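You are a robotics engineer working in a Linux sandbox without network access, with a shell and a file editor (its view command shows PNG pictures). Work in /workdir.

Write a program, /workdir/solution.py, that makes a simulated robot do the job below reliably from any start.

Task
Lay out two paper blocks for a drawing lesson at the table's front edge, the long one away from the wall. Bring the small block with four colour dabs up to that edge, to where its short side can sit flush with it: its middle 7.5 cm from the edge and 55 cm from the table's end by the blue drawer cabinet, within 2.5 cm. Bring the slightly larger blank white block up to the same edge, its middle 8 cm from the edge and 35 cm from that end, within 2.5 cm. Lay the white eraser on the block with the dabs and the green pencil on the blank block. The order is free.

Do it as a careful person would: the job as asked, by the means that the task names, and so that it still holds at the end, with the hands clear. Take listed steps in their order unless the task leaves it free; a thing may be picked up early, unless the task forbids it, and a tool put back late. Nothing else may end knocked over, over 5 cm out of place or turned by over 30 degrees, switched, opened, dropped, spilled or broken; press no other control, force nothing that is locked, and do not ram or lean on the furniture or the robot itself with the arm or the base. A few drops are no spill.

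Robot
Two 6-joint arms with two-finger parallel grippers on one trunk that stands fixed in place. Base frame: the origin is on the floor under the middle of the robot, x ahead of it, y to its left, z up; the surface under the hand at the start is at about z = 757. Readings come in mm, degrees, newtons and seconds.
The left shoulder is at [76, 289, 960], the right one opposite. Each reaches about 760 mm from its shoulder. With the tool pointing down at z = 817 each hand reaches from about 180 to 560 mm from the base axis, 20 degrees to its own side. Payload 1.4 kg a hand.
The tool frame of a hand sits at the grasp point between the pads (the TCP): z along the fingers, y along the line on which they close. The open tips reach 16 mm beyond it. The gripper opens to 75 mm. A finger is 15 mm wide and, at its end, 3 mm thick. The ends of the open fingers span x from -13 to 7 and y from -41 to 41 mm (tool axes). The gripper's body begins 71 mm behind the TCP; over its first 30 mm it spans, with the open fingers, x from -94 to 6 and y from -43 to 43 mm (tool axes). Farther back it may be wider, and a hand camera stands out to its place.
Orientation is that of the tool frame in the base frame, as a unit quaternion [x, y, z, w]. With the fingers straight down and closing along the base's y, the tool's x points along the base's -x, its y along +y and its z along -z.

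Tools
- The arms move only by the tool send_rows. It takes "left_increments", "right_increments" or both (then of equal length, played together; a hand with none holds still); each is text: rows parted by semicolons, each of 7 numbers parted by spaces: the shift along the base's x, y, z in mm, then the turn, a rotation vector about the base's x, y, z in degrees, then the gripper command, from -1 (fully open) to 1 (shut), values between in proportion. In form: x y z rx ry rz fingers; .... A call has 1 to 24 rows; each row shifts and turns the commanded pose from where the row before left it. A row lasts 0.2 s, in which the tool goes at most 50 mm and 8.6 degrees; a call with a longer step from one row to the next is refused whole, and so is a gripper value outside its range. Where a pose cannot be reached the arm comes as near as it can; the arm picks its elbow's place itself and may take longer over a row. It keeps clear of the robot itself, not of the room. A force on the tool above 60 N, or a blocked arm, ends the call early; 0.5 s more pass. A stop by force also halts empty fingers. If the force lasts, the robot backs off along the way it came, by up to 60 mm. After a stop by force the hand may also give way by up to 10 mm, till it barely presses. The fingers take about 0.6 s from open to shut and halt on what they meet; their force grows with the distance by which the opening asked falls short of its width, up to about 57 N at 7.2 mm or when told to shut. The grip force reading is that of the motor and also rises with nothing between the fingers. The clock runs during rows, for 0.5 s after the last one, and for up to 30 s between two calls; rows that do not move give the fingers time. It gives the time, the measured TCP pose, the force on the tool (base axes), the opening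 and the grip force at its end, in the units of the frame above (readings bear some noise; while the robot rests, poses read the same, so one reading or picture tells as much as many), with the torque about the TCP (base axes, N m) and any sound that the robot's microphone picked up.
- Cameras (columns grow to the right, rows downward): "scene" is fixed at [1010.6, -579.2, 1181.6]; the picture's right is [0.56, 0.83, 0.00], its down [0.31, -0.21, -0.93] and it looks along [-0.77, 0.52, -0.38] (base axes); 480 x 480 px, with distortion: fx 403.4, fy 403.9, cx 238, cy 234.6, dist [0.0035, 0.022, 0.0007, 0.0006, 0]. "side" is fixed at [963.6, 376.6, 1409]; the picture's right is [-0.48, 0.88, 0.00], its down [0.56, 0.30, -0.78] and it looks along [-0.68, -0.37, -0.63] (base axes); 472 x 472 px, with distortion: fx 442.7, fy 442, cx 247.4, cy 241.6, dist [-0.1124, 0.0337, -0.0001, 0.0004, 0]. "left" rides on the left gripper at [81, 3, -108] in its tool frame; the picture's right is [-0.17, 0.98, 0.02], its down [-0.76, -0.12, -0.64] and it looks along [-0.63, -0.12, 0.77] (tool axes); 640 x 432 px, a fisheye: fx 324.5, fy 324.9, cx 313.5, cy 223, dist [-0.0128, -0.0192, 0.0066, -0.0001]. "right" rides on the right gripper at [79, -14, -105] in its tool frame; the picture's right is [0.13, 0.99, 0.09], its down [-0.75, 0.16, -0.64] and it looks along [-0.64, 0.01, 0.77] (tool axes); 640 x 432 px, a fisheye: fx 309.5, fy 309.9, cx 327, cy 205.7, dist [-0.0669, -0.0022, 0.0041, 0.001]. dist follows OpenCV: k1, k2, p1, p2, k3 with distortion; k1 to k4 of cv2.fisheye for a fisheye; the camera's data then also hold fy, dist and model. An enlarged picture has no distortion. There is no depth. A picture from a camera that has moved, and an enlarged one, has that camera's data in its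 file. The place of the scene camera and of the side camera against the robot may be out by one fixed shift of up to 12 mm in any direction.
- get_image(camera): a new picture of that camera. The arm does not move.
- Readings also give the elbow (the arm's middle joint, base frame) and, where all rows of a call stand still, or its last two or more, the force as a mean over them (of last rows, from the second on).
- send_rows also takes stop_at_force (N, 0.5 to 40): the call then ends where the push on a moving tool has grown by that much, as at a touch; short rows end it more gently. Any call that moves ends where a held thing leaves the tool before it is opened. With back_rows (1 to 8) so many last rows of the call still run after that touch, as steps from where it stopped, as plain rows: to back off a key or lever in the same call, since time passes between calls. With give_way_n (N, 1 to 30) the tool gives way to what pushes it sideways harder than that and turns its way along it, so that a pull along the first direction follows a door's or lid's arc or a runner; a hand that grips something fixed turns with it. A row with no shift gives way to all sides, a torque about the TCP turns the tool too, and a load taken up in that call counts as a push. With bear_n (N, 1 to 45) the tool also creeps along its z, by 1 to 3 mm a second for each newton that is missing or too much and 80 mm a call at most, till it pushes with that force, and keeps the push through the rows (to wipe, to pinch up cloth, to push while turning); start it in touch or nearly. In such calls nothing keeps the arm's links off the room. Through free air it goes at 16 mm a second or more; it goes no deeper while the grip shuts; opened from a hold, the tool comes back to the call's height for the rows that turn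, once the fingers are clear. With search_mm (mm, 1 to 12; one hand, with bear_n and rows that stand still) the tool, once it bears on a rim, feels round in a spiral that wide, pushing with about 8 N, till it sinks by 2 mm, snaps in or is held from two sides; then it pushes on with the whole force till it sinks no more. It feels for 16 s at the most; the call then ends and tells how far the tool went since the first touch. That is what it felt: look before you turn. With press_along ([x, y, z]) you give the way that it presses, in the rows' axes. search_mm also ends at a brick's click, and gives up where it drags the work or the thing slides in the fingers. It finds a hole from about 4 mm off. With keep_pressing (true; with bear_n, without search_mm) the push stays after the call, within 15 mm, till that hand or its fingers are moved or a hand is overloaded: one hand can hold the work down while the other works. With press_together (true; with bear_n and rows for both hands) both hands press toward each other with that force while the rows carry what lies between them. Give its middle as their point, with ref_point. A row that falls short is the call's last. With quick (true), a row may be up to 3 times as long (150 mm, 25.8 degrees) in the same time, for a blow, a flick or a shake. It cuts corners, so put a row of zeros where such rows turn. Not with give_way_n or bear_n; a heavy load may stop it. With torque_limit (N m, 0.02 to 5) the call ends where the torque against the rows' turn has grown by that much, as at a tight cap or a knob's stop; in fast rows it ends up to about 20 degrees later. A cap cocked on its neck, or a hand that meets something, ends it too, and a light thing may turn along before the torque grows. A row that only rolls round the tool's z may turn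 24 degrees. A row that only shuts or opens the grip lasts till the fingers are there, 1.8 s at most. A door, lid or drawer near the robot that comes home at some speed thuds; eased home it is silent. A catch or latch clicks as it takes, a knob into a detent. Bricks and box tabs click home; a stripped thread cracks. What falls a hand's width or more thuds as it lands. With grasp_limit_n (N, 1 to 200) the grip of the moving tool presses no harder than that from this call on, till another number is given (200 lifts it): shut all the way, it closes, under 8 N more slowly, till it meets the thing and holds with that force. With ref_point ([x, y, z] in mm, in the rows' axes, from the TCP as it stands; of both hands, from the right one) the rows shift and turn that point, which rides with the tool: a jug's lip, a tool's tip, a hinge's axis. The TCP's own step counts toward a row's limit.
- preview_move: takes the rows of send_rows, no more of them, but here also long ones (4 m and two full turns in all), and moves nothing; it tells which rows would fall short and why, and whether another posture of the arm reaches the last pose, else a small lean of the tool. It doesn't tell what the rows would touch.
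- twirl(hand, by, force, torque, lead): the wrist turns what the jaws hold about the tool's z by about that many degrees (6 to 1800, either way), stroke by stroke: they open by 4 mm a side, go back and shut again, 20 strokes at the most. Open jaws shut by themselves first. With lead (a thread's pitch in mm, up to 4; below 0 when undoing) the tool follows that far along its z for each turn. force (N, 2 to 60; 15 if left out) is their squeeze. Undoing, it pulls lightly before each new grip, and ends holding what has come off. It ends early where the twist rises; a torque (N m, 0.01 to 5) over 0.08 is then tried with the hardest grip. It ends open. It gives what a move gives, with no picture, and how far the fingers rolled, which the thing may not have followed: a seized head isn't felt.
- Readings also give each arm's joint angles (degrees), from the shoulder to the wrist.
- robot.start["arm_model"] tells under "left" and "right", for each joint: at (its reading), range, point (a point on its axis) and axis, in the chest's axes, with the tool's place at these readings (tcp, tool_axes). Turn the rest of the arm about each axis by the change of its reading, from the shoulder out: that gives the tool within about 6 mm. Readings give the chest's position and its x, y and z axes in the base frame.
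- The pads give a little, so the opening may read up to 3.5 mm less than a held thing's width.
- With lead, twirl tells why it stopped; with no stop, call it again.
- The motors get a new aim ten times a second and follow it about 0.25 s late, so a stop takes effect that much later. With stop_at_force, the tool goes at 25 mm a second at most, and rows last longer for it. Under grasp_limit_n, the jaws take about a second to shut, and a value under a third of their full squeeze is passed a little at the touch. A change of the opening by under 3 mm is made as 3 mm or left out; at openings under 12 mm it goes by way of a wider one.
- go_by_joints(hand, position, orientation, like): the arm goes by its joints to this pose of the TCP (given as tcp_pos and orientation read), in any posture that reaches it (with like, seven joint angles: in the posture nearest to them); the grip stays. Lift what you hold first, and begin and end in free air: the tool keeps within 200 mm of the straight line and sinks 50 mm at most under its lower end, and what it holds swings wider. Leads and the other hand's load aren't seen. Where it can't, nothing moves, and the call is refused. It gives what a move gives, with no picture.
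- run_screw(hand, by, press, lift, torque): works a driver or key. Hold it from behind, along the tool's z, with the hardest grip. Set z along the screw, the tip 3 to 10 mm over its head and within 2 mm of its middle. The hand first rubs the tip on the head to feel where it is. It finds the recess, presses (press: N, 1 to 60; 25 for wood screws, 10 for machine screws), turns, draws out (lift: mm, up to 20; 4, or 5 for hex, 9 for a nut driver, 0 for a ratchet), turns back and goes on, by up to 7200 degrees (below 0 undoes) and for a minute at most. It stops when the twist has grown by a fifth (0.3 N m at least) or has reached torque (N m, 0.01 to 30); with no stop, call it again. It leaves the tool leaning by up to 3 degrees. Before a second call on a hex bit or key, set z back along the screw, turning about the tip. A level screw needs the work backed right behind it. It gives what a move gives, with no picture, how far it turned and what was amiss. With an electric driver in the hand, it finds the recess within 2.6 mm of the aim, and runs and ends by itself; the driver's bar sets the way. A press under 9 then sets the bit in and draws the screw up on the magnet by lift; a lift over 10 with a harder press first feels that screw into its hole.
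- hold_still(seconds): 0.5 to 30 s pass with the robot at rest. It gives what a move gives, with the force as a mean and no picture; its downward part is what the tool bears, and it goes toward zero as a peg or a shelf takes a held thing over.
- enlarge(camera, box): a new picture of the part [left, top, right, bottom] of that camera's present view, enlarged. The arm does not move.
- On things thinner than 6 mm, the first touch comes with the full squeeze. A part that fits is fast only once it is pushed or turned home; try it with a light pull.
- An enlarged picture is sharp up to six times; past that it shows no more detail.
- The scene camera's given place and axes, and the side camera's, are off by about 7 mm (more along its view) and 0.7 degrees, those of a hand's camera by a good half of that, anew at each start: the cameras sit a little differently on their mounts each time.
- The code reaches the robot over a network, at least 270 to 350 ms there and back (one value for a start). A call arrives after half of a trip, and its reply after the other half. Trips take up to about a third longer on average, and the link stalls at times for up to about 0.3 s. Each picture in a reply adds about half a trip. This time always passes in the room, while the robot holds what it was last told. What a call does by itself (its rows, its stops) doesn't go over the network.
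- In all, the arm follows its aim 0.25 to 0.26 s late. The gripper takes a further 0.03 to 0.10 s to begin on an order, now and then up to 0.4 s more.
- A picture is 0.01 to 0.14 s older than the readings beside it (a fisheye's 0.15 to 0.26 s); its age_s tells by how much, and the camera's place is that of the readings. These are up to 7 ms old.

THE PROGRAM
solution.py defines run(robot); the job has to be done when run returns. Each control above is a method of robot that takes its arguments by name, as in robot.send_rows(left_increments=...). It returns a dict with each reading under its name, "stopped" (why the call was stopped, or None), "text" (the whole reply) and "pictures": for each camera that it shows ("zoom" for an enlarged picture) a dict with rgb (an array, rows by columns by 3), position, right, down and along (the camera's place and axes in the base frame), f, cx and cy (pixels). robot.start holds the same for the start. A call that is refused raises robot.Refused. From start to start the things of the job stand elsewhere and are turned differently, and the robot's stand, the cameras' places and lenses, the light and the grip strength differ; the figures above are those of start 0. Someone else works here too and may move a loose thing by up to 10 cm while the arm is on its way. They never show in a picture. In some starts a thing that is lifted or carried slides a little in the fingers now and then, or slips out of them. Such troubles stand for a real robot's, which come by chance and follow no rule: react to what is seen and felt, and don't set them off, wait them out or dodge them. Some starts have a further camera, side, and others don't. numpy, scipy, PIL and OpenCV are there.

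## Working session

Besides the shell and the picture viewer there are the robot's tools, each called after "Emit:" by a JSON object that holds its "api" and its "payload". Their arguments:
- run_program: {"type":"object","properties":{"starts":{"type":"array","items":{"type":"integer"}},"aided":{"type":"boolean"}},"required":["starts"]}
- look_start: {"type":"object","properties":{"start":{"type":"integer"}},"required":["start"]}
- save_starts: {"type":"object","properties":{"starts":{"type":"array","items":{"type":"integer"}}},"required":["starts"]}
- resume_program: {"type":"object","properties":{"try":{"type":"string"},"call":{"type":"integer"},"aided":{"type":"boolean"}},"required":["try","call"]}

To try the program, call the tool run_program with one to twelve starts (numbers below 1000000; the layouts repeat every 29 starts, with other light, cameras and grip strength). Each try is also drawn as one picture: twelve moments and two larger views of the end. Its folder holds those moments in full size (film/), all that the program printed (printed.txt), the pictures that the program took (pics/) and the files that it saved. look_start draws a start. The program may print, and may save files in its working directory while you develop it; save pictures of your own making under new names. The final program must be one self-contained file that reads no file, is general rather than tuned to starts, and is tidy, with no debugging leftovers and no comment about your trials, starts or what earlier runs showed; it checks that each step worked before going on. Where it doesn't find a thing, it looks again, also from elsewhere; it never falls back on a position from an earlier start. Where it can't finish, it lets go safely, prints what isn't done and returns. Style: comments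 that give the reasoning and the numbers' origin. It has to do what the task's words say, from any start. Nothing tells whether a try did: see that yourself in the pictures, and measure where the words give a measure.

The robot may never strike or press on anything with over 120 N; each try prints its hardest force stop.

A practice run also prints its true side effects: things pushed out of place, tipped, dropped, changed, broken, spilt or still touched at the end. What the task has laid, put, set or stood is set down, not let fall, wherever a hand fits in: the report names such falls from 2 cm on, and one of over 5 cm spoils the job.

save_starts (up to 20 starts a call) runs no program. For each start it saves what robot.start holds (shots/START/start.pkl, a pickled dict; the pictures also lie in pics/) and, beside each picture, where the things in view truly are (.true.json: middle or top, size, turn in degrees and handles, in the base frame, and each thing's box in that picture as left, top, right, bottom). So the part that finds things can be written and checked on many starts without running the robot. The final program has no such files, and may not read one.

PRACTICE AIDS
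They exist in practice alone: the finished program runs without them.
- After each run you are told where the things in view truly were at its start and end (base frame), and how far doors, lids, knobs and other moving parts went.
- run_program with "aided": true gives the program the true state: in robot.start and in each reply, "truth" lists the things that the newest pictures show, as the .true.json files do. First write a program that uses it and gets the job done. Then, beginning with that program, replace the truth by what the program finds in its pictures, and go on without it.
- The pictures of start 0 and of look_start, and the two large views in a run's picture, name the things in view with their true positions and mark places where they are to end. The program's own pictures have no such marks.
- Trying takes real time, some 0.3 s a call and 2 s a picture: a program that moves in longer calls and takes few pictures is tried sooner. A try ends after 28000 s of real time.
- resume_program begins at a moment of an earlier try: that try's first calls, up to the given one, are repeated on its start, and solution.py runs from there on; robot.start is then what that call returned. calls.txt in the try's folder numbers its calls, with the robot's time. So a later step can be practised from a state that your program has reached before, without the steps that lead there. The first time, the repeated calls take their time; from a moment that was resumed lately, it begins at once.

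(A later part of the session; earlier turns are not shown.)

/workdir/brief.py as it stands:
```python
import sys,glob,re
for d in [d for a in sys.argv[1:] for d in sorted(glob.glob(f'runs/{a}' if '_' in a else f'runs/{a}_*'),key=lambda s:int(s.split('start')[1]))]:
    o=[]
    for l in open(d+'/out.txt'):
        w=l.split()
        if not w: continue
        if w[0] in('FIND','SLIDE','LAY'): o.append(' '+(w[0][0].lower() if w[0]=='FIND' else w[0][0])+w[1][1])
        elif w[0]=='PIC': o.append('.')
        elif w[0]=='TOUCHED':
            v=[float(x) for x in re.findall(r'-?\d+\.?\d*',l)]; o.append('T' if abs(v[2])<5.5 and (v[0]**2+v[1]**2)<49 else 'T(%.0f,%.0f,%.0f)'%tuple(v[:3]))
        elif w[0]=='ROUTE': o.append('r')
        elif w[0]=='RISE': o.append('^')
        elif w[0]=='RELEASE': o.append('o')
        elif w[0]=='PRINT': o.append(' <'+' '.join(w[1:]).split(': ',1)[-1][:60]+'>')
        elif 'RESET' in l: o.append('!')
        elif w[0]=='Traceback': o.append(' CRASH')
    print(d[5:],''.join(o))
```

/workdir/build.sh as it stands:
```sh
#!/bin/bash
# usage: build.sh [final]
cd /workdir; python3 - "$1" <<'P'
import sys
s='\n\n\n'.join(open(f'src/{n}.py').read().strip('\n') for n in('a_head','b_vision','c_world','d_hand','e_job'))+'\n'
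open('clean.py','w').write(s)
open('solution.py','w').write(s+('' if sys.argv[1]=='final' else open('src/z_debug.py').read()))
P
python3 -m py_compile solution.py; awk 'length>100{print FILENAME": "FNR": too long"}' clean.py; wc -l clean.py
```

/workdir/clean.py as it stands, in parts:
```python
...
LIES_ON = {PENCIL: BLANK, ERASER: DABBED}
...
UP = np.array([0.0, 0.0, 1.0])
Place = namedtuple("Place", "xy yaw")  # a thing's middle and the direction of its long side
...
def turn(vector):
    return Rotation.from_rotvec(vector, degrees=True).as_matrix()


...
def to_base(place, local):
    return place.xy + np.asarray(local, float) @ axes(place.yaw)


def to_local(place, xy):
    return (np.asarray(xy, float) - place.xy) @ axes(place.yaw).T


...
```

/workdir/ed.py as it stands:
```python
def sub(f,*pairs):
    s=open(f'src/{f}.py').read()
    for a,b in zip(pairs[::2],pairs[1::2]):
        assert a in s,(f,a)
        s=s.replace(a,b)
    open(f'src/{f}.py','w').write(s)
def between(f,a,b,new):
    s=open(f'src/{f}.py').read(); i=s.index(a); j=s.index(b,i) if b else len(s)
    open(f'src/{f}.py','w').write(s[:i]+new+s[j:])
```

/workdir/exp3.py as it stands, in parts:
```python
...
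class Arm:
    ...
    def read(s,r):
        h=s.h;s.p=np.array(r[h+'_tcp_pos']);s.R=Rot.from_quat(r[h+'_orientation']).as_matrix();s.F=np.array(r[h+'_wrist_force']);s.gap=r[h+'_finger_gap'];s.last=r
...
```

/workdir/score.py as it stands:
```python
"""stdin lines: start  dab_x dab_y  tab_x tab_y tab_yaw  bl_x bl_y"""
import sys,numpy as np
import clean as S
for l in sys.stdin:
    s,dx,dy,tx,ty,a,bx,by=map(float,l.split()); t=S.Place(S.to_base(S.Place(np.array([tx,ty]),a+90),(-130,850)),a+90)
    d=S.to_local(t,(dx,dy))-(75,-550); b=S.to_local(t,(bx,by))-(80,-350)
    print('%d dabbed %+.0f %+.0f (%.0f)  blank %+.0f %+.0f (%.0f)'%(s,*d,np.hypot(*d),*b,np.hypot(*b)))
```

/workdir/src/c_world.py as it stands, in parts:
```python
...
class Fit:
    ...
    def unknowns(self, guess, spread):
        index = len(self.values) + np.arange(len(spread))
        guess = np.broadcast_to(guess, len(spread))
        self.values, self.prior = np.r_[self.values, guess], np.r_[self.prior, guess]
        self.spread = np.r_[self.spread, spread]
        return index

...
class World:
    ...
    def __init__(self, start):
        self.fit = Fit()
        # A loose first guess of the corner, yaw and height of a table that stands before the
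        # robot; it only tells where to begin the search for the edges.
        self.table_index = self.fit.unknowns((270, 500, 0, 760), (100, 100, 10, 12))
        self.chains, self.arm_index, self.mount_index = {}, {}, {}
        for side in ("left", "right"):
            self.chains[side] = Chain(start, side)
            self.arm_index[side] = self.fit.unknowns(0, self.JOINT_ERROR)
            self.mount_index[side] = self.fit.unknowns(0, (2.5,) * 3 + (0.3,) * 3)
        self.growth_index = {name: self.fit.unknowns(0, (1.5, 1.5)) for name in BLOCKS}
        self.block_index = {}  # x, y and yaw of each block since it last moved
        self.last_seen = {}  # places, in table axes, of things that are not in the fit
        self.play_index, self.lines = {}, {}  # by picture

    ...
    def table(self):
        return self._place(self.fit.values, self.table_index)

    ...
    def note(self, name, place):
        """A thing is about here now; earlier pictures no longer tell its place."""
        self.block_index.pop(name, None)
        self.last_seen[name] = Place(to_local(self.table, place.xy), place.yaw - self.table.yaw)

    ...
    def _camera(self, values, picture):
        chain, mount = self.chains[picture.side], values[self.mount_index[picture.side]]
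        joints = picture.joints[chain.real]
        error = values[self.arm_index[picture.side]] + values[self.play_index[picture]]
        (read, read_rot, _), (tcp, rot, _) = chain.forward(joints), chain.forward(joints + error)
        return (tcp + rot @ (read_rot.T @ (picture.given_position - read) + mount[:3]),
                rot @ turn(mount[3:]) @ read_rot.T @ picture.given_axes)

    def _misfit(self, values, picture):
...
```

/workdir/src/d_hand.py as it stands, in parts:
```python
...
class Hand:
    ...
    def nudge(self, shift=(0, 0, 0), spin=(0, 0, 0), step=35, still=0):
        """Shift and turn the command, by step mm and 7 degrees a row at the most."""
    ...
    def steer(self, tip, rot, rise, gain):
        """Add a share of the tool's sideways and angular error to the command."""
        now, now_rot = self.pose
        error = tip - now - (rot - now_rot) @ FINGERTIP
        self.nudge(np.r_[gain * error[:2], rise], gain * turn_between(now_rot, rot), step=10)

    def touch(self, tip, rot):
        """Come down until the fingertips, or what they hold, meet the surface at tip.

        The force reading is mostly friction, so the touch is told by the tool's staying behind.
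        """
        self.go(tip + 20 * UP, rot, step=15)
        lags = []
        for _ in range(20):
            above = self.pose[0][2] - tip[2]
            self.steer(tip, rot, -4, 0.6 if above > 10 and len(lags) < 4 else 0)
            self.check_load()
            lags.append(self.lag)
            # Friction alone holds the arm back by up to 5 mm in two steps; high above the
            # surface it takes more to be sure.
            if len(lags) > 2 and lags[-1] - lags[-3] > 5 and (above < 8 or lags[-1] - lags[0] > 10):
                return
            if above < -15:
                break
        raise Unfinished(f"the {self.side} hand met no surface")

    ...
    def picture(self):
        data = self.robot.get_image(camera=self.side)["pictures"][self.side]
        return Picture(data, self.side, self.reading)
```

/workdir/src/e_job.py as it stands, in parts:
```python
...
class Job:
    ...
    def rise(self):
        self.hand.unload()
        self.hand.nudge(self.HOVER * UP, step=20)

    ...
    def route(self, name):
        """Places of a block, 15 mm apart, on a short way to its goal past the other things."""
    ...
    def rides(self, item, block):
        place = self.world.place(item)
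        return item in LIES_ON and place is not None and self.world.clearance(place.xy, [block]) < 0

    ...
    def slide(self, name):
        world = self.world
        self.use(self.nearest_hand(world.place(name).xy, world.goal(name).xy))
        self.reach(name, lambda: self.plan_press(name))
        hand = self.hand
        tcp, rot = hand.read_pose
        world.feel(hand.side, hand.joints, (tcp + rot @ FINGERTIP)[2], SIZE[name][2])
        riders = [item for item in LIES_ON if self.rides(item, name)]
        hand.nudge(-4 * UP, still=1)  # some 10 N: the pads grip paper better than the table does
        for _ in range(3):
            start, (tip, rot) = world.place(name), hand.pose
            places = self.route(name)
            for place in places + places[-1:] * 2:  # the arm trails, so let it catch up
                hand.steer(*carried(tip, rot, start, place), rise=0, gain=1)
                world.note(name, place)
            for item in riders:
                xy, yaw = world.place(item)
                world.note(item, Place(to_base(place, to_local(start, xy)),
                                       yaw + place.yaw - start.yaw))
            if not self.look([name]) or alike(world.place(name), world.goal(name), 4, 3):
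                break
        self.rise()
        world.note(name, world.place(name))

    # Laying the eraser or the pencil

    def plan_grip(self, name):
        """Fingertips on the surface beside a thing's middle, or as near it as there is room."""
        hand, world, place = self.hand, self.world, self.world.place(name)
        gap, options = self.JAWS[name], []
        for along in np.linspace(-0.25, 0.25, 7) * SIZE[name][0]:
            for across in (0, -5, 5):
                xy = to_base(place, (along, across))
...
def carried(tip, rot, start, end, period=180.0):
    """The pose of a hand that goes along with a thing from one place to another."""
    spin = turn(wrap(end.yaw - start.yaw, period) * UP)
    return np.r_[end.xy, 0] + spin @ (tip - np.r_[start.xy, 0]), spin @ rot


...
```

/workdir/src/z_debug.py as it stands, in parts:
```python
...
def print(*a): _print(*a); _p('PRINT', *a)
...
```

View /workdir/pics/m1.png

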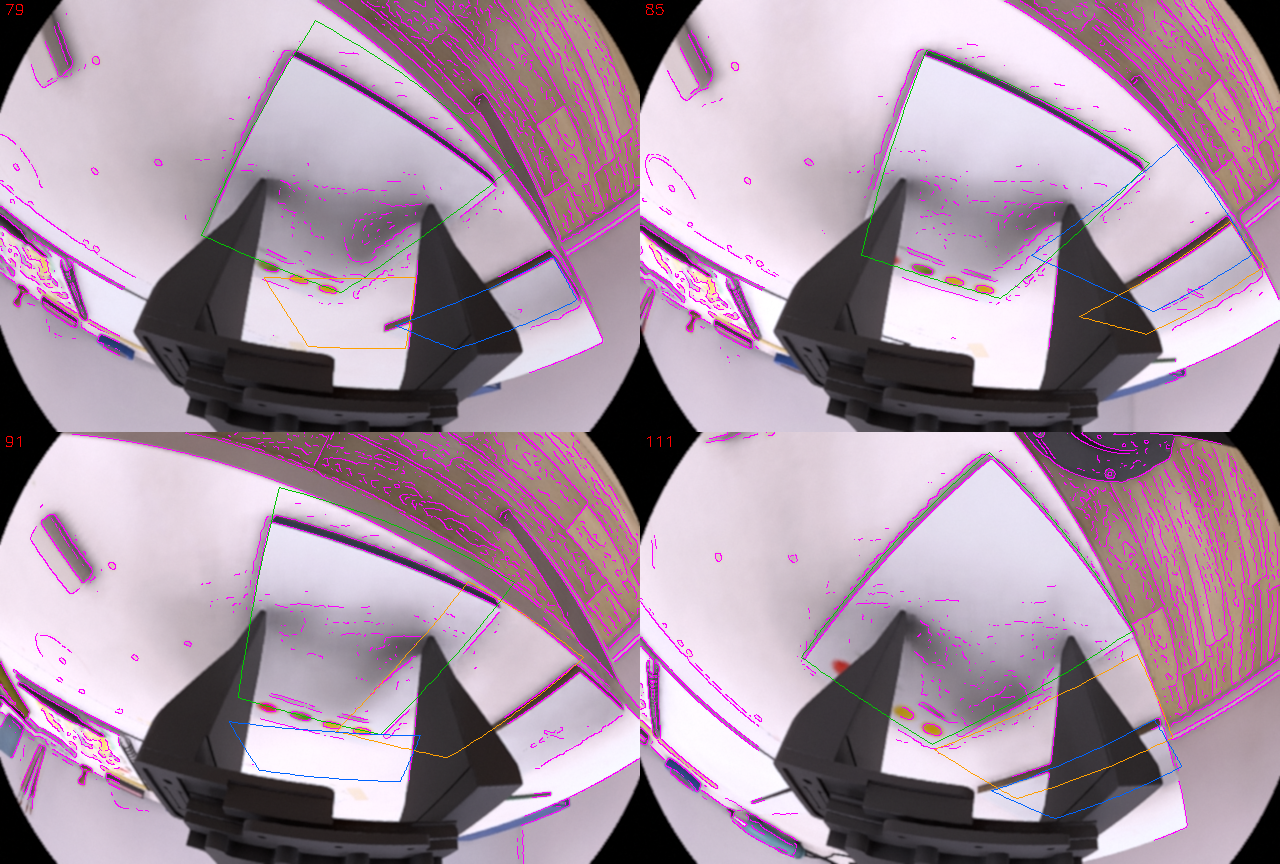

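View /workdir/pics/m.png

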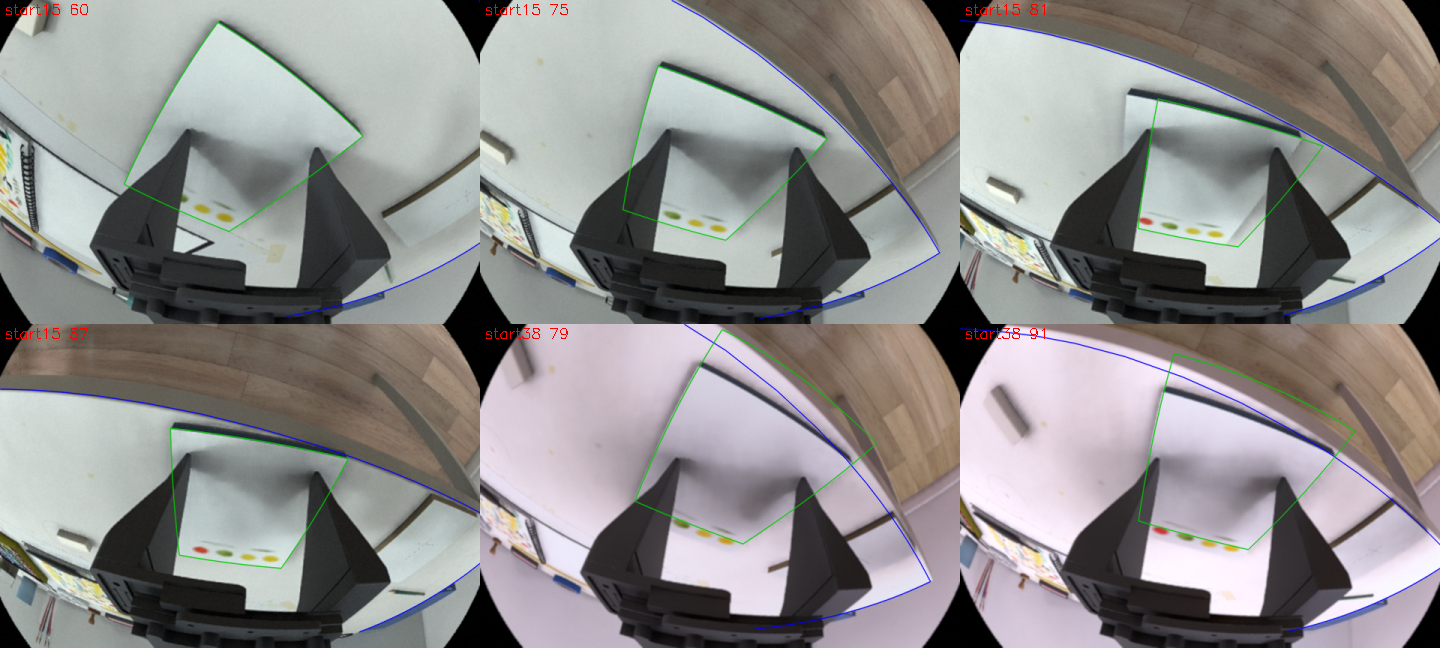

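```bash
cd /workdir && cat > slip.py <<'E'
import sys,glob,re,numpy as np
num=lambda s:[float(x) for x in re.findall(r'-?\d+\.?\d*',s)]
for d in [d for a in sys.argv[1:] for d in sorted(glob.glob(f'runs/{a}_*'))]:
    o=[]
    for ch in open(d+'/out.txt').read().split('SLIDE [')[1:]:
        nm=ch[:ch.index(']')]; ch=ch.split('LAY')[0]
        if 'ROUTE' not in ch: continue
        parts=ch.split('ROUTE'); saw=lambda s:[num(l.split('table')[1])[:3] for l in s.split('\n') if 'saw '+nm in l]
        a=saw(parts[0])[-1]; g=(80,-350) if nm[0]=='b' else (75,-550); seq=[x for p in parts[1:] for x in saw(p.split('RISE')[0])]+saw(parts[-1].split('RISE',1)[1])[:1]
        F=np.array([num(l)[4:13] for l in parts[1].split('PIC')[0].split('\n')[1:] if ' tip ' in l]).mean(0)
        o.append('%s lag %2.0f %2.0f F %.0f %.0f '%(nm[0],F[0],F[2],F[6],F[8])+' '.join('(%.0f %.0f %.0f)'%(x[0]-g[0],x[1]-g[1],x[2]) for x in [a]+seq))
    print(d[5:].replace('start',''),' | '.join(o))
E
python3 slip.py 006 007 008
```

```text
006_0 b lag 25 14 F 6 6 (149 -57 4) (9 -9 -2) (0 -2 -1) (0 -1 -1) | d lag 17 17 F 3 11 (90 -170 -19) (-19 -5 -2) (-22 -7 -2) (24 6 -3) (34 8 -4) | d lag 25 15 F 5 8 (24 6 -3) (-2 6 -1) (-1 -6 1) (-2 -4 1) (-2 -4 1)
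006_5 
007_14 b lag 24 25 F 2 5 (165 -146 1) (-4 -21 0) (25 -3 -6) (-3 0 -3) (-1 0 -3) | d lag 17 16 F 6 6 (121 -96 1) (5 1 3) (0 2 2) (-1 2 2)
007_16 b lag 24 15 F 5 4 (249 33 -19) (5 2 -1) (0 0 -0) (1 3 0) | d lag  4  8 F 5 3 (108 58 -0) (1 -2 0) (1 1 -0)
007_24 b lag 25 16 F 4 5 (171 -74 5) (2 -3 -0) (1 -2 -1) | d lag 13 13 F 7 5 (131 -20 7) (2 -1 -0) (2 -3 0)
007_25 b lag 18 22 F 4 6 (164 -138 -10) (1 -5 -4) (-4 -1 -3) (-2 -2 -3) (-3 -2 -3) | d lag 21 18 F 5 9 (151 -87 6) (2 -1 0) (0 -5 0)
007_5 b lag 24 18 F 6 7 (181 48 -14) (1 0 -1) (1 3 -0) | d lag  6 11 F 5 5 (107 -22 -0) (0 1 0) (-1 0 0)
007_9 b lag 14 18 F 6 8 (112 -18 0) (1 -1 0) (0 1 0) | d lag 10  9 F 6 3 (173 -79 -8) (-2 -3 0) (15 -3 -1) | d lag  3 17 F -4 6 (0 -2 -0) (0 0 -0) (16 -2 -0) | d lag  2 16 F -3 6 (0 -1 -0) (0 -3 -0) (16 -3 -0) | d lag  3 17 F -3 6 (0 -1 -0) (0 -1 -0) (16 -3 -0) | d lag  5 17 F -1 6 (0 -1 -0) (0 -1 -0) (16 -3 -0) | d lag 13 18 F 4 7 (16 -3 -0) (-1 2 -0) (1 1 -0)
008_1 b lag 20 18 F 5 9 (147 -32 -4) (4 -4 -1) (-2 1 -0) (-3 1 -0) | d lag 18 17 F 6 7 (89 -6 -0) (2 2 0) (1 -1 0)
008_15 b lag 14 16 F 6 7 (119 4 -0) (1 2 0) (0 4 0) | d lag 15 13 F 5 5 (137 -9 7) (18 12 12) (5 26 9) (1 -5 6) (-1 -7 6) | d lag -6 12 F -4 5 (-1 -6 6) (0 0 5) (2 1 4) (2 1 4) (1 0 4)
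008_17 b lag  9  7 F 5 3 (154 -140 5) (2 -3 -1) (1 -5 -1) | d lag 14 14 F 6 5 (182 -89 -1) (2 0 0) (0 -2 0)
008_2 b lag -6 15 F -0 14 (-3 12 0) (-4 2 -0) (-4 2 -0) (0 -1 -0) (1 -1 0) | d lag 14 16 F 6 7 (96 -13 -0) (1 -1 -0) (1 -3 -0)
008_23 b lag 27 14 F 5 11 (106 11 -0) (1 -2 0) (1 -1 0) | d lag 12 18 F 5 7 (131 -61 -6) (2 0 0) (1 -2 -0)
008_27 b lag 41 14 F 8 12 (89 35 -0) (9 -6 -1) (4 -6 -1) (3 -4 -1) (2 -2 -1) | d lag 21 16 F 6 8 (107 -90 -0) (4 -2 1) (0 2 1) (-1 -1 0)
008_28 b lag 23 18 F 4 6 (118 -22 -0) (1 -1 -0) (1 2 0) | d lag 16 15 F 4 7 (80 -1 -6) (2 2 -0) (1 0 -0)
008_3 b lag  6 17 F 1 10 (19 81 -1) (0 0 0) (0 1 0) | d lag 16 17 F 5 8 (95 -21 -0) (0 1 0) (-1 0 0)
008_38 b lag 30 20 F 6 10 (113 -21 0) (3 0 0) (1 1 -0) | d lag 11  7 F 6 2 (174 -98 -8) (-19 4 8) (25 6 6) (-21 2 6) (7 5 7) | d lag  6 18 F 2 7 (6 5 7) (6 5 7) (5 5 7) (0 7 6) (3 5 5)
008_4 b lag 23 12 F 5 11 (117 10 -0) (1 -2 0) (1 -1 0) | d lag 14 17 F 5 7 (149 18 0) (1 -3 -0) (1 -2 -0)
```

```bash
cd /workdir && export OMP_NUM_THREADS=1 OPENBLAS_NUM_THREADS=1 && python3 - <<'E'
from ed import *
between('e_job','        riders = [item for item','    # Laying the eraser','''        hand.nudge(-4 * UP, still=1)
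        start, (tip, rot), places = world.place(name), hand.pose, self.route(name)
        riders = {item: world.place(item) for item in LIES_ON if self.rides(item, name)}
        for place in places + places[-1:] * 2:  # the arm trails, so let it catch up
            # A lag of 16 mm is some 8 N; with that the fingers hold paper better than the table.
            hand.steer(*carried(tip, rot, start, place), np.clip(hand.lag - 16, -4, 0), gain=1)
            world.note(name, place)
            for item, (xy, yaw) in riders.items():
                world.note(item, Place(to_base(place, to_local(start, xy)),
                                       yaw + place.yaw - start.yaw))
        self.rise()

''')
sub('d_hand','if above < -15:','if above < -25:')
sub('c_world','''            self.mount_index[side] = self.fit.unknowns(0, (2.5,) * 3 + (0.3,) * 3)
''','''            # A camera sits some 4 mm (most along its view) and 0.4 degrees off its given place.
            self.mount_index[side] = self.fit.unknowns(0, (2.2, 2.2, 4.5, 0.3, 0.3, 0.3))
''','''        return (tcp + rot @ (read_rot.T @ (picture.given_position - read) + mount[:3]),
                rot @ turn(mount[3:]) @ read_rot.T @ picture.given_axes)
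''','''        camera_axes = rot @ read_rot.T @ picture.given_axes
        return (tcp + rot @ read_rot.T @ (picture.given_position - read) + camera_axes @ mount[:3],
                camera_axes @ turn(mount[3:]))
''')
E
./build.sh
python3 - <<'E'
s=open('brief.py').read()
s=s.replace("elif w[0]=='PIC': o.append('.')","elif w[0]=='PIC': o.append('.'*(w[1]!=last)); last=w[1]").replace("    o=[]\n","    o=[]; last=0\n")
open('brief.py','w').write(s)
E
```

```text
1139 clean.py
```

Emit:
{"api": "run_program", "payload": {"starts": [15,38,6,7,8,10,11,12,13,18,19,20]}}

```text
start 15: the program ran to its end; ended at 472 s after 339 calls; force stops 0; side effects: none; picture: runs/009_start15/film.png
truly, at the start (base frame, mm): postcard block middle [511.0, -60.0, 771.0], turned -89.0 degrees; painting table front top [402.0, -342.0, 768.0], turned -95.0 degrees; sketch block middle [517.0, 154.0, 771.0], turned -95.0 degrees; eraser middle [485.0, -242.0, 773.0], turned -91.0 degrees; sketching pencil middle [556.0, 316.0, 771.0], turned -107.0 degrees; round brush middle [607.0, -335.0, 782.0], turned 85.0 degrees; crimson paint pan middle [630.0, -508.0, 776.0], turned -101.0 degrees; ochre yellow paint pan middle [621.0, -552.0, 776.0], turned -100.0 degrees; forest green paint pan middle [613.0, -596.0, 776.0], turned -101.0 degrees; white paint pan middle [605.0, -640.0, 776.0], turned -100.0 degrees; rose madder paint pan middle [657.0, -512.0, 776.0], turned -101.0 degrees; lemon yellow paint pan middle [648.0, -556.0, 776.0], turned -100.0 degrees
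truly, at the end (base frame, mm): postcard block middle [384.0, -29.0, 771.0], turned -85.0 degrees; painting table front top [402.0, -342.0, 768.0], turned -95.0 degrees; sketch block middle [399.0, 165.0, 771.0], turned -95.0 degrees; eraser middle [383.0, -28.0, 781.0], turned -175.0 degrees; sketching pencil middle [387.0, 170.0, 779.0], turned 142.0 degrees; round brush middle [619.0, -341.0, 782.0], turned 87.0 degrees
truly, parts that move: sketchbook cover turns from 0 (shut) to 180 (open) degrees: 180 at the start, 180 to 180 on the way, 180 at the end; painted page turns from 0 (shut) to 180 (open) degrees: -0 at the start, -0 to -0 on the way, -0 at the end
eraser: the eraser is not in the jaws
eraser: the eraser is not in the jaws
eraser: the eraser is not in the jaws
eraser: the eraser is not in the jaws
eraser: the eraser is not in the jaws
eraser: the eraser is not in the jaws

start 38: the program ran to its end; ended at 286 s after 198 calls; force stops 0; side effects: none; picture: runs/009_start38/film.png
truly, at the start (base frame, mm): postcard block middle [558.0, -110.0, 761.0], turned -99.0 degrees; painting table front top [438.0, -312.0, 757.0], turned -91.0 degrees; sketch block middle [512.0, 164.0, 761.0], turned -91.0 degrees; eraser middle [385.0, -187.0, 763.0], turned -136.0 degrees; sketching pencil middle [542.0, 337.0, 760.0], turned -74.0 degrees; ochre yellow paint pan middle [647.0, -510.0, 765.0], turned -99.0 degrees; forest green paint pan middle [640.0, -555.0, 765.0], turned -99.0 degrees; crimson paint pan middle [655.0, -466.0, 765.0], turned -99.0 degrees; white paint pan middle [633.0, -598.0, 765.0], turned -99.0 degrees; lemon yellow paint pan middle [675.0, -514.0, 765.0], turned -99.0 degrees; pine green paint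 pan middle [667.0, -560.0, 765.0], turned -99.0 degrees; rose madder paint pan middle [682.0, -470.0, 765.0], turned -99.0 degrees; blue grey paint pan middle [660.0, -605.0, 765.0], turned -99.0 degrees; round brush middle [662.0, -290.0, 771.0], turned 90.0 degrees; olive green paint pan middle [701.0, -520.0, 765.0], turned -99.0 degrees; black paint pan middle [694.0, -565.0, 765.0], turned -99.0 degrees
truly, at the end (base frame, mm): postcard block middle [390.0, -5.0, 761.0], turned -90.0 degrees; painting table front top [438.0, -312.0, 757.0], turned -91.0 degrees; sketch block middle [400.0, 189.0, 761.0], turned -91.0 degrees; eraser middle [388.0, -4.0, 771.0], turned -180.0 degrees; sketching pencil middle [400.0, 183.0, 768.0], turned -34.0 degrees; round brush middle [662.0, -290.0, 771.0], turned 90.0 degrees
truly, parts that move: sketchbook cover turns from 0 (shut) to 180 (open) degrees: 180 at the start, 180 to 180 on the way, 180 at the end; painted page turns from 0 (shut) to 180 (open) degrees: -0 at the start, -0 to -0 on the way, -0 at the end

start 6: the program ran to its end; ended at 298 s after 215 calls; force stops 0; side effects: none; picture: runs/009_start6/film.png
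truly, at the start (base frame, mm): postcard block middle [495.0, -191.0, 759.0], turned -76.0 degrees; painting table front top [400.0, -393.0, 755.0], turned -91.0 degrees; sketch block middle [511.0, 92.0, 759.0], turned -104.0 degrees; eraser middle [423.0, -336.0, 761.0], turned 64.0 degrees; sketching pencil middle [433.0, 254.0, 758.0], turned -135.0 degrees; crimson paint pan middle [595.0, -550.0, 764.0], turned -102.0 degrees; ochre yellow paint pan middle [585.0, -594.0, 764.0], turned -102.0 degrees; forest green paint pan middle [576.0, -638.0, 764.0], turned -102.0 degrees; round brush middle [605.0, -371.0, 770.0], turned 89.0 degrees; white paint pan middle [566.0, -681.0, 764.0], turned -102.0 degrees
truly, at the end (base frame, mm): postcard block middle [357.0, -92.0, 759.0], turned -85.0 degrees; painting table front top [400.0, -393.0, 755.0], turned -91.0 degrees; sketch block middle [364.0, 105.0, 759.0], turned -94.0 degrees; eraser middle [356.0, -94.0, 769.0], turned 4.0 degrees; sketching pencil middle [359.0, 109.0, 766.0], turned 143.0 degrees; round brush middle [605.0, -371.0, 770.0], turned 89.0 degrees
truly, parts that move: sketchbook cover turns from 0 (shut) to 180 (open) degrees: 180 at the start, 180 to 180 on the way, 180 at the end; painted page turns from 0 (shut) to 180 (open) degrees: -0 at the start, -0 to -0 on the way, -0 at the end

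start 7: the program ran to its end; ended at 253 s after 175 calls; force stops 0; side effects: none; picture: runs/009_start7/film.png
truly, at the start (base frame, mm): postcard block middle [465.0, -175.0, 755.0], turned -90.0 degrees; painting table front top [374.0, -345.0, 751.0], turned -94.0 degrees; sketch block middle [443.0, 104.0, 755.0], turned -94.0 degrees; eraser middle [371.0, -271.0, 757.0], turned 19.0 degrees; sketching pencil middle [438.0, 361.0, 754.0], turned 139.0 degrees; crimson paint pan middle [559.0, -519.0, 759.0], turned -91.0 degrees; ochre yellow paint pan middle [558.0, -564.0, 759.0], turned -91.0 degrees; forest green paint pan middle [557.0, -609.0, 759.0], turned -91.0 degrees; rose madder paint pan middle [586.0, -519.0, 759.0], turned -91.0 degrees; lemon yellow paint pan middle [585.0, -564.0, 759.0], turned -91.0 degrees; white paint pan middle [556.0, -653.0, 759.0], turned -91.0 degrees; pine green paint pan middle [584.0, -611.0, 759.0], turned -91.0 degrees; carmine paint pan middle [613.0, -522.0, 759.0], turned -91.0 degrees; olive green paint pan middle [612.0, -567.0, 759.0], turned -91.0 degrees; blue grey paint pan middle [583.0, -656.0, 759.0], turned -91.0 degrees; black paint pan middle [612.0, -611.0, 759.0], turned -91.0 degrees
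truly, at the end (base frame, mm): postcard block middle [341.0, -46.0, 755.0], turned -94.0 degrees; painting table front top [374.0, -345.0, 751.0], turned -94.0 degrees; sketch block middle [362.0, 151.0, 755.0], turned -94.0 degrees; eraser middle [338.0, -48.0, 765.0], turned 86.0 degrees; sketching pencil middle [354.0, 158.0, 762.0], turned 143.0 degrees; round brush middle [580.0, -337.0, 765.0], turned 84.0 degrees; crimson paint pan middle [559.0, -519.0, 759.0], turned -91.0 degrees; rose madder paint pan middle [586.0, -519.0, 759.0], turned -91.0 degrees; ochre yellow paint pan middle [558.0, -564.0, 759.0], turned -91.0 degrees
truly, parts that move: sketchbook cover turns from 0 (shut) to 180 (open) degrees: 180 at the start, 180 to 180 on the way, 180 at the end; painted page turns from 0 (shut) to 180 (open) degrees: -0 at the start, -0 to -0 on the way, -0 at the end

start 8: the program ran to its end; ended at 258 s after 174 calls; force stops 0; side effects: none; picture: runs/009_start8/film.png
truly, at the start (base frame, mm): postcard block middle [453.0, -6.0, 761.0], turned -86.0 degrees; painting table front top [444.0, -324.0, 757.0], turned -86.0 degrees; sketch block middle [472.0, 129.0, 761.0], turned -86.0 degrees; eraser middle [391.0, -190.0, 763.0], turned -66.0 degrees; sketching pencil middle [396.0, 417.0, 760.0], turned 126.0 degrees; crimson paint pan middle [647.0, -507.0, 766.0], turned -72.0 degrees; round brush middle [627.0, -250.0, 772.0], turned 87.0 degrees; rose madder paint pan middle [672.0, -498.0, 766.0], turned -72.0 degrees; ochre yellow paint pan middle [661.0, -550.0, 766.0], turned -72.0 degrees
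truly, at the end (base frame, mm): postcard block middle [374.0, -26.0, 761.0], turned -86.0 degrees; painting table front top [444.0, -324.0, 757.0], turned -86.0 degrees; sketch block middle [369.0, 169.0, 761.0], turned -86.0 degrees; eraser middle [372.0, -28.0, 771.0], turned 4.0 degrees; sketching pencil middle [354.0, 177.0, 768.0], turned 151.0 degrees; round brush middle [627.0, -250.0, 772.0], turned 87.0 degrees
truly, parts that move: sketchbook cover turns from 0 (shut) to 180 (open) degrees: 180 at the start, 180 to 180 on the way, 180 at the end; painted page turns from 0 (shut) to 180 (open) degrees: -0 at the start, -0 to -0 on the way, -0 at the end

start 10: the program ran to its end; ended at 242 s after 174 calls; force stops 0; side effects: none; picture: runs/009_start10/film.png
truly, at the start (base frame, mm): postcard block middle [414.0, -94.0, 768.0], turned -86.0 degrees; painting table front top [386.0, -311.0, 764.0], turned -86.0 degrees; sketch block middle [435.0, 148.0, 768.0], turned -86.0 degrees; eraser middle [489.0, -216.0, 770.0], turned -65.0 degrees; sketching pencil middle [281.0, 334.0, 767.0], turned -7.0 degrees; round brush middle [588.0, -273.0, 778.0], turned 94.0 degrees; crimson paint pan middle [636.0, -440.0, 772.0], turned -92.0 degrees; ochre yellow paint pan middle [635.0, -485.0, 772.0], turned -92.0 degrees; forest green paint pan middle [633.0, -530.0, 772.0], turned -92.0 degrees; white paint pan middle [632.0, -574.0, 772.0], turned -92.0 degrees; rose madder paint pan middle [663.0, -440.0, 772.0], turned -92.0 degrees; lemon yellow paint pan middle [662.0, -485.0, 772.0], turned -92.0 degrees; pine green paint pan middle [661.0, -532.0, 772.0], turned -92.0 degrees
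truly, at the end (base frame, mm): postcard block middle [313.0, -15.0, 768.0], turned -87.0 degrees; painting table front top [386.0, -311.0, 764.0], turned -86.0 degrees; sketch block middle [306.0, 183.0, 768.0], turned -86.0 degrees; eraser middle [310.0, -20.0, 778.0], turned 3.0 degrees; sketching pencil middle [309.0, 183.0, 775.0], turned -30.0 degrees; round brush middle [588.0, -273.0, 778.0], turned 94.0 degrees
truly, parts that move: sketchbook cover turns from 0 (shut) to 180 (open) degrees: 180 at the start, 180 to 180 on the way, 180 at the end; painted page turns from 0 (shut) to 180 (open) degrees: -0 at the start, -0 to -0 on the way, -0 at the end

start 11: the program ran to its end; ended at 262 s after 184 calls; force stops 0; side effects: none; picture: runs/009_start11/film.png
truly, at the start (base frame, mm): postcard block middle [423.0, -129.0, 762.0], turned -89.0 degrees; painting table front top [385.0, -369.0, 758.0], turned -89.0 degrees; sketch block middle [490.0, 100.0, 762.0], turned -79.0 degrees; eraser middle [457.0, -346.0, 764.0], turned -87.0 degrees; sketching pencil middle [453.0, 337.0, 761.0], turned 100.0 degrees; round brush middle [631.0, -322.0, 772.0], turned 91.0 degrees; sketchbook cover middle [762.0, -85.0, 760.0], turned to 180.0 degrees (shut 0.0, open 180.0)
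truly, at the end (base frame, mm): postcard block middle [326.0, -71.0, 762.0], turned -89.0 degrees; painting table front top [385.0, -369.0, 758.0], turned -89.0 degrees; sketch block middle [330.0, 125.0, 762.0], turned -89.0 degrees; eraser middle [328.0, -72.0, 772.0], turned 1.0 degrees; sketching pencil middle [322.0, 132.0, 769.0], turned 148.0 degrees; round brush middle [631.0, -322.0, 772.0], turned 91.0 degrees
truly, parts that move: sketchbook cover turns from 0 (shut) to 180 (open) degrees: 180 at the start, 180 to 180 on the way, 180 at the end; painted page turns from 0 (shut) to 180 (open) degrees: -0 at the start, -0 to -0 on the way, -0 at the end

start 12: the program ran to its end; ended at 249 s after 178 calls; force stops 0; side effects: none; picture: runs/009_start12/film.png
truly, at the start (base frame, mm): postcard block middle [461.0, 51.0, 774.0], turned -80.0 degrees; painting table front top [395.0, -272.0, 770.0], turned -86.0 degrees; sketch block middle [455.0, 257.0, 774.0], turned -92.0 degrees; eraser middle [395.0, -243.0, 776.0], turned -177.0 degrees; sketching pencil middle [276.0, 429.0, 773.0], turned 8.0 degrees; round brush middle [544.0, -216.0, 784.0], turned 88.0 degrees
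truly, at the end (base frame, mm): postcard block middle [318.0, 23.0, 774.0], turned -85.0 degrees; painting table front top [395.0, -272.0, 770.0], turned -86.0 degrees; sketch block middle [307.0, 222.0, 774.0], turned -86.0 degrees; eraser middle [315.0, 17.0, 784.0], turned -86.0 degrees; sketching pencil middle [315.0, 221.0, 781.0], turned -29.0 degrees; round brush middle [544.0, -216.0, 784.0], turned 88.0 degrees
truly, parts that move: sketchbook cover turns from 0 (shut) to 180 (open) degrees: 180 at the start, 180 to 180 on the way, 180 at the end; painted page turns from 0 (shut) to 180 (open) degrees: -0 at the start, -0 to -0 on the way, -0 at the end

start 13: the program ran to its end; ended at 1921 s after 1429 calls; force stops 2, the hardest at 60 N; side effects: none; picture: runs/009_start13/film.png
truly, at the start (base frame, mm): postcard block middle [388.0, -191.0, 764.0], turned -96.0 degrees; painting table front top [379.0, -419.0, 760.0], turned -96.0 degrees; sketch block middle [481.0, 22.0, 764.0], turned -96.0 degrees; eraser middle [479.0, -390.0, 766.0], turned -94.0 degrees; sketching pencil middle [398.0, 272.0, 764.0], turned -5.0 degrees; round brush middle [585.0, -415.0, 775.0], turned 84.0 degrees
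truly, at the end (base frame, mm): postcard block middle [374.0, -160.0, 764.0], turned -100.0 degrees; painting table front top [379.0, -419.0, 760.0], turned -96.0 degrees; sketch block middle [459.0, 39.0, 764.0], turned -95.0 degrees; eraser middle [479.0, -390.0, 766.0], turned -94.0 degrees; sketching pencil middle [398.0, 272.0, 764.0], turned -5.0 degrees; round brush middle [585.0, -415.0, 775.0], turned 84.0 degrees
truly, parts that move: sketchbook cover turns from 0 (shut) to 180 (open) degrees: 180 at the start, 180 to 180 on the way, 180 at the end; painted page turns from 0 (shut) to 180 (open) degrees: -0 at the start, -0 to -0 on the way, -0 at the end
blank block: the left hand was stopped: stopped in row 1 (left hand): the force on the tool passed its limit at 60 N (the readings are from after the stop); the commanded pose is now the measured one
blank block: the left hand was stopped: stopped in row 1 (left hand): the force on the tool passed its limit at 60 N (the readings are from after the stop); the commanded pose is now the measured one
Not done: the dabbed block is not in place, the pencil is not in place, the eraser is not in place, the blank block is not in place

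start 18: the program ran to its end; ended at 251 s after 179 calls; force stops 0; side effects: none; picture: runs/009_start18/film.png
truly, at the start (base frame, mm): postcard block middle [486.0, -161.0, 755.0], turned -97.0 degrees; painting table front top [375.0, -396.0, 751.0], turned -96.0 degrees; sketch block middle [532.0, 99.0, 755.0], turned -84.0 degrees; eraser middle [401.0, -296.0, 757.0], turned -63.0 degrees; sketching pencil middle [404.0, 333.0, 754.0], turned -9.0 degrees; round brush middle [581.0, -390.0, 765.0], turned 85.0 degrees; crimson paint pan middle [602.0, -563.0, 759.0], turned -101.0 degrees; ochre yellow paint pan middle [594.0, -607.0, 759.0], turned -101.0 degrees; forest green paint pan middle [585.0, -651.0, 759.0], turned -101.0 degrees
truly, at the end (base frame, mm): postcard block middle [349.0, -92.0, 755.0], turned -96.0 degrees; painting table front top [375.0, -396.0, 751.0], turned -96.0 degrees; sketch block middle [373.0, 104.0, 755.0], turned -95.0 degrees; eraser middle [348.0, -95.0, 765.0], turned -6.0 degrees; sketching pencil middle [377.0, 102.0, 762.0], turned -38.0 degrees; round brush middle [581.0, -390.0, 765.0], turned 85.0 degrees
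truly, parts that move: sketchbook cover turns from 0 (shut) to 180 (open) degrees: 180 at the start, 180 to 180 on the way, 180 at the end; painted page turns from 0 (shut) to 180 (open) degrees: -0 at the start, -0 to -0 on the way, -0 at the end

start 19: the program ran to its end; ended at 271 s after 196 calls; force stops 0; side effects: none; picture: runs/009_start19/film.png
truly, at the start (base frame, mm): postcard block middle [479.0, -117.0, 758.0], turned -91.0 degrees; painting table front top [377.0, -402.0, 754.0], turned -93.0 degrees; sketch block middle [467.0, 85.0, 758.0], turned -93.0 degrees; eraser middle [416.0, -264.0, 760.0], turned 161.0 degrees; sketching pencil middle [454.0, 291.0, 757.0], turned 129.0 degrees; round brush middle [583.0, -388.0, 768.0], turned 87.0 degrees; sketchbook cover middle [730.0, -160.0, 755.0], turned to 180.0 degrees (shut 0.0, open 180.0)
truly, at the end (base frame, mm): postcard block middle [339.0, -96.0, 758.0], turned -92.0 degrees; painting table front top [377.0, -402.0, 754.0], turned -93.0 degrees; sketch block middle [355.0, 99.0, 758.0], turned -93.0 degrees; eraser middle [339.0, -102.0, 768.0], turned 177.0 degrees; sketching pencil middle [347.0, 110.0, 765.0], turned 144.0 degrees; round brush middle [583.0, -388.0, 768.0], turned 87.0 degrees
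truly, parts that move: sketchbook cover turns from 0 (shut) to 180 (open) degrees: 180 at the start, 180 to 180 on the way, 180 at the end; painted page turns from 0 (shut) to 180 (open) degrees: -0 at the start, -0 to -0 on the way, -0 at the end
eraser: the eraser is not in the jaws

start 20: the program ran to its end; ended at 414 s after 303 calls; force stops 0; side effects: none; picture: runs/009_start20/film.png
truly, at the start (base frame, mm): postcard block middle [389.0, -178.0, 756.0], turned -91.0 degrees; painting table front top [354.0, -395.0, 752.0], turned -91.0 degrees; sketch block middle [399.0, 96.0, 756.0], turned -91.0 degrees; eraser middle [422.0, -360.0, 758.0], turned -113.0 degrees; sketching pencil middle [320.0, 327.0, 755.0], turned 86.0 degrees; round brush middle [566.0, -357.0, 766.0], turned 84.0 degrees; sketchbook cover middle [724.0, -137.0, 753.0], turned to 180.0 degrees (shut 0.0, open 180.0); painted page middle [704.0, -366.0, 760.0], turned to -0.0 degrees (shut 0.0, open 180.0); sketchbook middle [704.0, -362.0, 761.0], turned -95.0 degrees
truly, at the end (base frame, mm): postcard block middle [310.0, -102.0, 756.0], turned -96.0 degrees; painting table front top [354.0, -395.0, 752.0], turned -91.0 degrees; sketch block middle [324.0, 106.0, 756.0], turned -92.0 degrees; eraser middle [309.0, -104.0, 766.0], turned 174.0 degrees; sketching pencil middle [328.0, 108.0, 763.0], turned -35.0 degrees; round brush middle [566.0, -357.0, 766.0], turned 84.0 degrees
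truly, parts that move: sketchbook cover turns from 0 (shut) to 180 (open) degrees: 180 at the start, 180 to 180 on the way, 180 at the end; painted page turns from 0 (shut) to 180 (open) degrees: -0 at the start, -0 to -0 on the way, -0 at the end
```

```bash
cd /workdir && export OMP_NUM_THREADS=1 OPENBLAS_NUM_THREADS=1; python3 score.py <<'E'
15 384 -29 402 -342 -95 399 165
38 390 -5 438 -312 -91 400 189
6 357 -92 400 -393 -91 364 105
7 341 -46 374 -345 -94 362 151
8 374 -26 444 -324 -86 369 169
10 313 -15 386 -311 -86 306 183
11 326 -71 385 -369 -89 330 125
12 318 23 395 -272 -86 307 222
18 349 -92 375 -396 -96 373 104
19 339 -96 377 -402 -93 355 99
20 310 -102 354 -395 -91 324 106
E
python3 brief.py 009 | cut -c1-420; python3 slip.py 009 | cut -c1-520
```

```text
15 dabbed +10 +10 (14)  blank +3 +5 (6)
38 dabbed +2 +6 (6)  blank +3 +0 (3)
6 dabbed +7 +0 (7)  blank +5 -3 (6)
7 dabbed +1 -4 (4)  blank +3 -6 (7)
8 dabbed +6 +2 (6)  blank +10 -3 (10)
10 dabbed +3 +0 (3)  blank +5 -2 (5)
11 dabbed +1 -1 (2)  blank +4 -5 (6)
12 dabbed -1 -0 (1)  blank -3 -1 (3)
18 dabbed -3 -0 (3)  blank -4 -3 (5)
19 dabbed +1 +4 (4)  blank +2 -1 (2)
20 dabbed +6 -8 (10)  blank +11 +0 (11)
009_start6 ..... fb. Sb.T.r^ fb. fd. Sd.T.r^ fd. fe. Le.TTo fe. fp. Lp.T.To fp. fb. fd. Sd.T.r^ fd. fe. fp. fb. fd. fe. fp.
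009_start7 ..... fb. Sb.T(-4,0,6).r^ fb. fd. Sd.T.r^ fd. fe. Le.TTo fe. fp. Lp.T.To fp. fb. fd. fe. fp.
009_start8 ..... fb. Sb.T.r^ fb. fd. Sd.T.r^ fd. fe. Le.TTo fe. fp. Lp.T.To fp. fb. fd. fe. fp.
009_start10 ..... fb. Sb.T.r^ fb. fd. Sd.T.r^ fd. fe. Le.TTo fe. fp. Lp.T.To fp. fb. fd. fe. fp.
009_start11 ..... fb. Sb.T.r^ fb. fd. Sd.T.r^ fd. fe. Le..TTo fe. fp. Lp.T.To fp. fb. fd. fe. fp.
009_start12 ..... fb. Sb.T.r^ fb. fd. Sd.T.r^ fd. fe. Le.TTo fe. fp. Lp.T.To fp. fb. fd. fe. fp.
009_start13 ..... fb. Sb.T.r^ fb.. Sb.T.r^ fb.. Sb.T.r^ fb.. Sb.T.r^ fb.. Sb.T.r <the left hand was stopped: stopped in row 1 (left hand): the>^ fb. Sb.T.r^ fb.. fd. Sd.T.r^ fd. Sd.T.r^ fd. Sd.T.r^ fd. Sd.T.r^ fd. Sd.T.r^ fd. Sd.T.r^ fd. fb. Sb.T.r <the left hand was stopped: stopped in row 1 (left hand): the>^ fb. Sb.T.r^ fb.. Sb.T.r^ fb.. Sb.T.r^ fb.. Sb.T.r^ fb.. Sb.T.r^ fb.. fd. Sd.T.r^ fd. Sd.T.r^ fd. Sd.T.r^ fd
009_start15 ..... fb. Sb.T.r^ fb. fd. Sd.T.r^ fd. Sd.T.r^ fd. Sd.T.r^ fd. fe. Le..T(4,-1,11) <the eraser is not in the jaws>^ fe. Le.T(4,-1,10) <the eraser is not in the jaws>^ fe. Le..T(2,0,12) <the eraser is not in the jaws>^ fe. Le...T(4,1,10) <the eraser is not in the jaws>^ fe. Le...T(2,0,12) <the eraser is not in the jaws>^ fe. Le.T(0,-0,11) <the eraser is not in the jaws>^ fe. fp. Lp.T.To fp. fb. fd. fe. Le.TT
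009_start18 ..... fb. Sb.T.r^ fb. fd. Sd.T.r^ fd. fe. Le.TTo fe. fp. Lp.T.To fp. fb. fd. fe. fp.
009_start19 ..... fb. Sb.T.r^ fb. fd. Sd.T.r^ fd. fe. Le.T <the eraser is not in the jaws>^ fe. Le.TTo fe. fp. Lp.T.To fp. fb. fd. fe. fp.
009_start20 ..... fb. Sb.T.r^ fb. fd. Sd.T.r^ fd. Sd.T.r^ fd. Sd.T.r^ fd. Sd.T.r^ fd. Sd.T.r^ fd. Sd.T.r^ fd. fe. Le.TTo fe. fp. Lp.T.To fp. fb. fd. fe. fp.
009_start38 ..... fb. Sb.T.r^ fb. fd. Sd.T.r^ fd. Sd.T.r^ fd. fe. Le.TTo fe. fp. Lp.T.To fp. fb. fd. fe. fp.
009_10 b lag 11 11 F 3 8 (128 -45 -0) (0 -1 0) | d lag  4 10 F 2 5 (97 -85 -0) (0 2 -0)
009_11 b lag 20 14 F 4 8 (162 -32 10) (1 -4 0) | d lag 12 12 F 4 7 (97 -61 -0) (0 -2 0)
009_12 b lag 12 12 F 3 9 (151 23 -6) (1 -2 -0) | d lag  6 14 F 4 6 (146 16 6) (0 -2 0)
009_13 b lag 22 10 F 3 4 (105 -51 -0) (104 -49 0) | b lag 22 11 F 4 4 (103 -49 -0) (102 -49 0) | b lag 20 11 F 3 4 (101 -49 0) (101 -48 0) | b lag 22 11 F 4 4 (101 -48 0) (100 -48 0) | b lag 10  8 F 1 2 (100 -48 0) (99 -47 0) | b lag 20 10 F 4 4 (98 -47 0) (97 -46 0) | d lag  8  9 F 0 6 (40 -73 0) (38 -73 -0) | d lag  7  9 F -0 6 (38 -72 -0) (37 -71 -1) | d lag  8 11 F -1 7 (37 -71 -1) (36 -69 -1) | d lag  9 12 F -1 7 (36 -69 -1) (35 -68 -2) | d lag  7 10 F -0 6 (35 -67 -2) (34 -66 -2) | d lag  7 10 F -1 7 (34 -66 
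009_15 b lag  9 11 F 4 5 (119 4 -0) (0 5 0) | d lag 11 10 F 3 3 (136 -9 7) (23 5 10) | d lag  7 10 F 1 4 (23 6 10) (10 9 9) | d lag  4  6 F 2 2 (10 9 9) (8 9 10)
009_18 b lag  8 11 F 2 5 (158 7 11) (-1 -2 0) | d lag  8 15 F 3 7 (142 -57 -1) (-1 -2 -0)
009_19 b lag  9 11 F 3 5 (114 -9 -0) (1 0 0) | d lag 11 10 F 5 5 (141 -11 2) (0 1 0)
009_20 b lag 18 10 F 3 6 (83 -9 -0) (1 1 -1) | d lag 17 12 F 3 8 (85 -85 0) (57 -64 -2) | d lag 14 10 F 3 7 (57 -63 -2) (35 -44 -3) | d lag  6  8 F 1 6 (35 -43 -2) (15 -24 -4) | d lag  4  8 F -0 5 (14 -23 -4) (8 -17 -5) | d lag  4  8 F 1 5 (8 -16 -5) (6 -15 -5) | d lag  3  6 F 1 3 (6 -14 -5) (4 -12 -5)
009_38 b lag 17 10 F 3 5 (113 -21 -0) (0 2 -0) | d lag 17 18 F 4 6 (174 -99 -8) (12 2 1) | d lag  6  9 F 1 4 (12 4 1) (1 1 1)
009_6 b lag 19 11 F 4 5 (152 -14 -13) (6 -3 -4) | d lag 20 12 F 4 6 (147 -96 15) (7 0 6) | d lag  3  6 F 1 3 (7 0 6) (7 -1 6)
009_7 b lag 14 11 F 3 6 (85 -45 -0) (0 -3 0) | d lag  9 12 F 3 6 (132 -121 4) (-1 -3 -0)
009_8 b lag 17 10 F 4 6 (106 -50 -0) (0 -3 0) | d lag 11 11 F 3 4 (84 17 0) (0 1 0)
```

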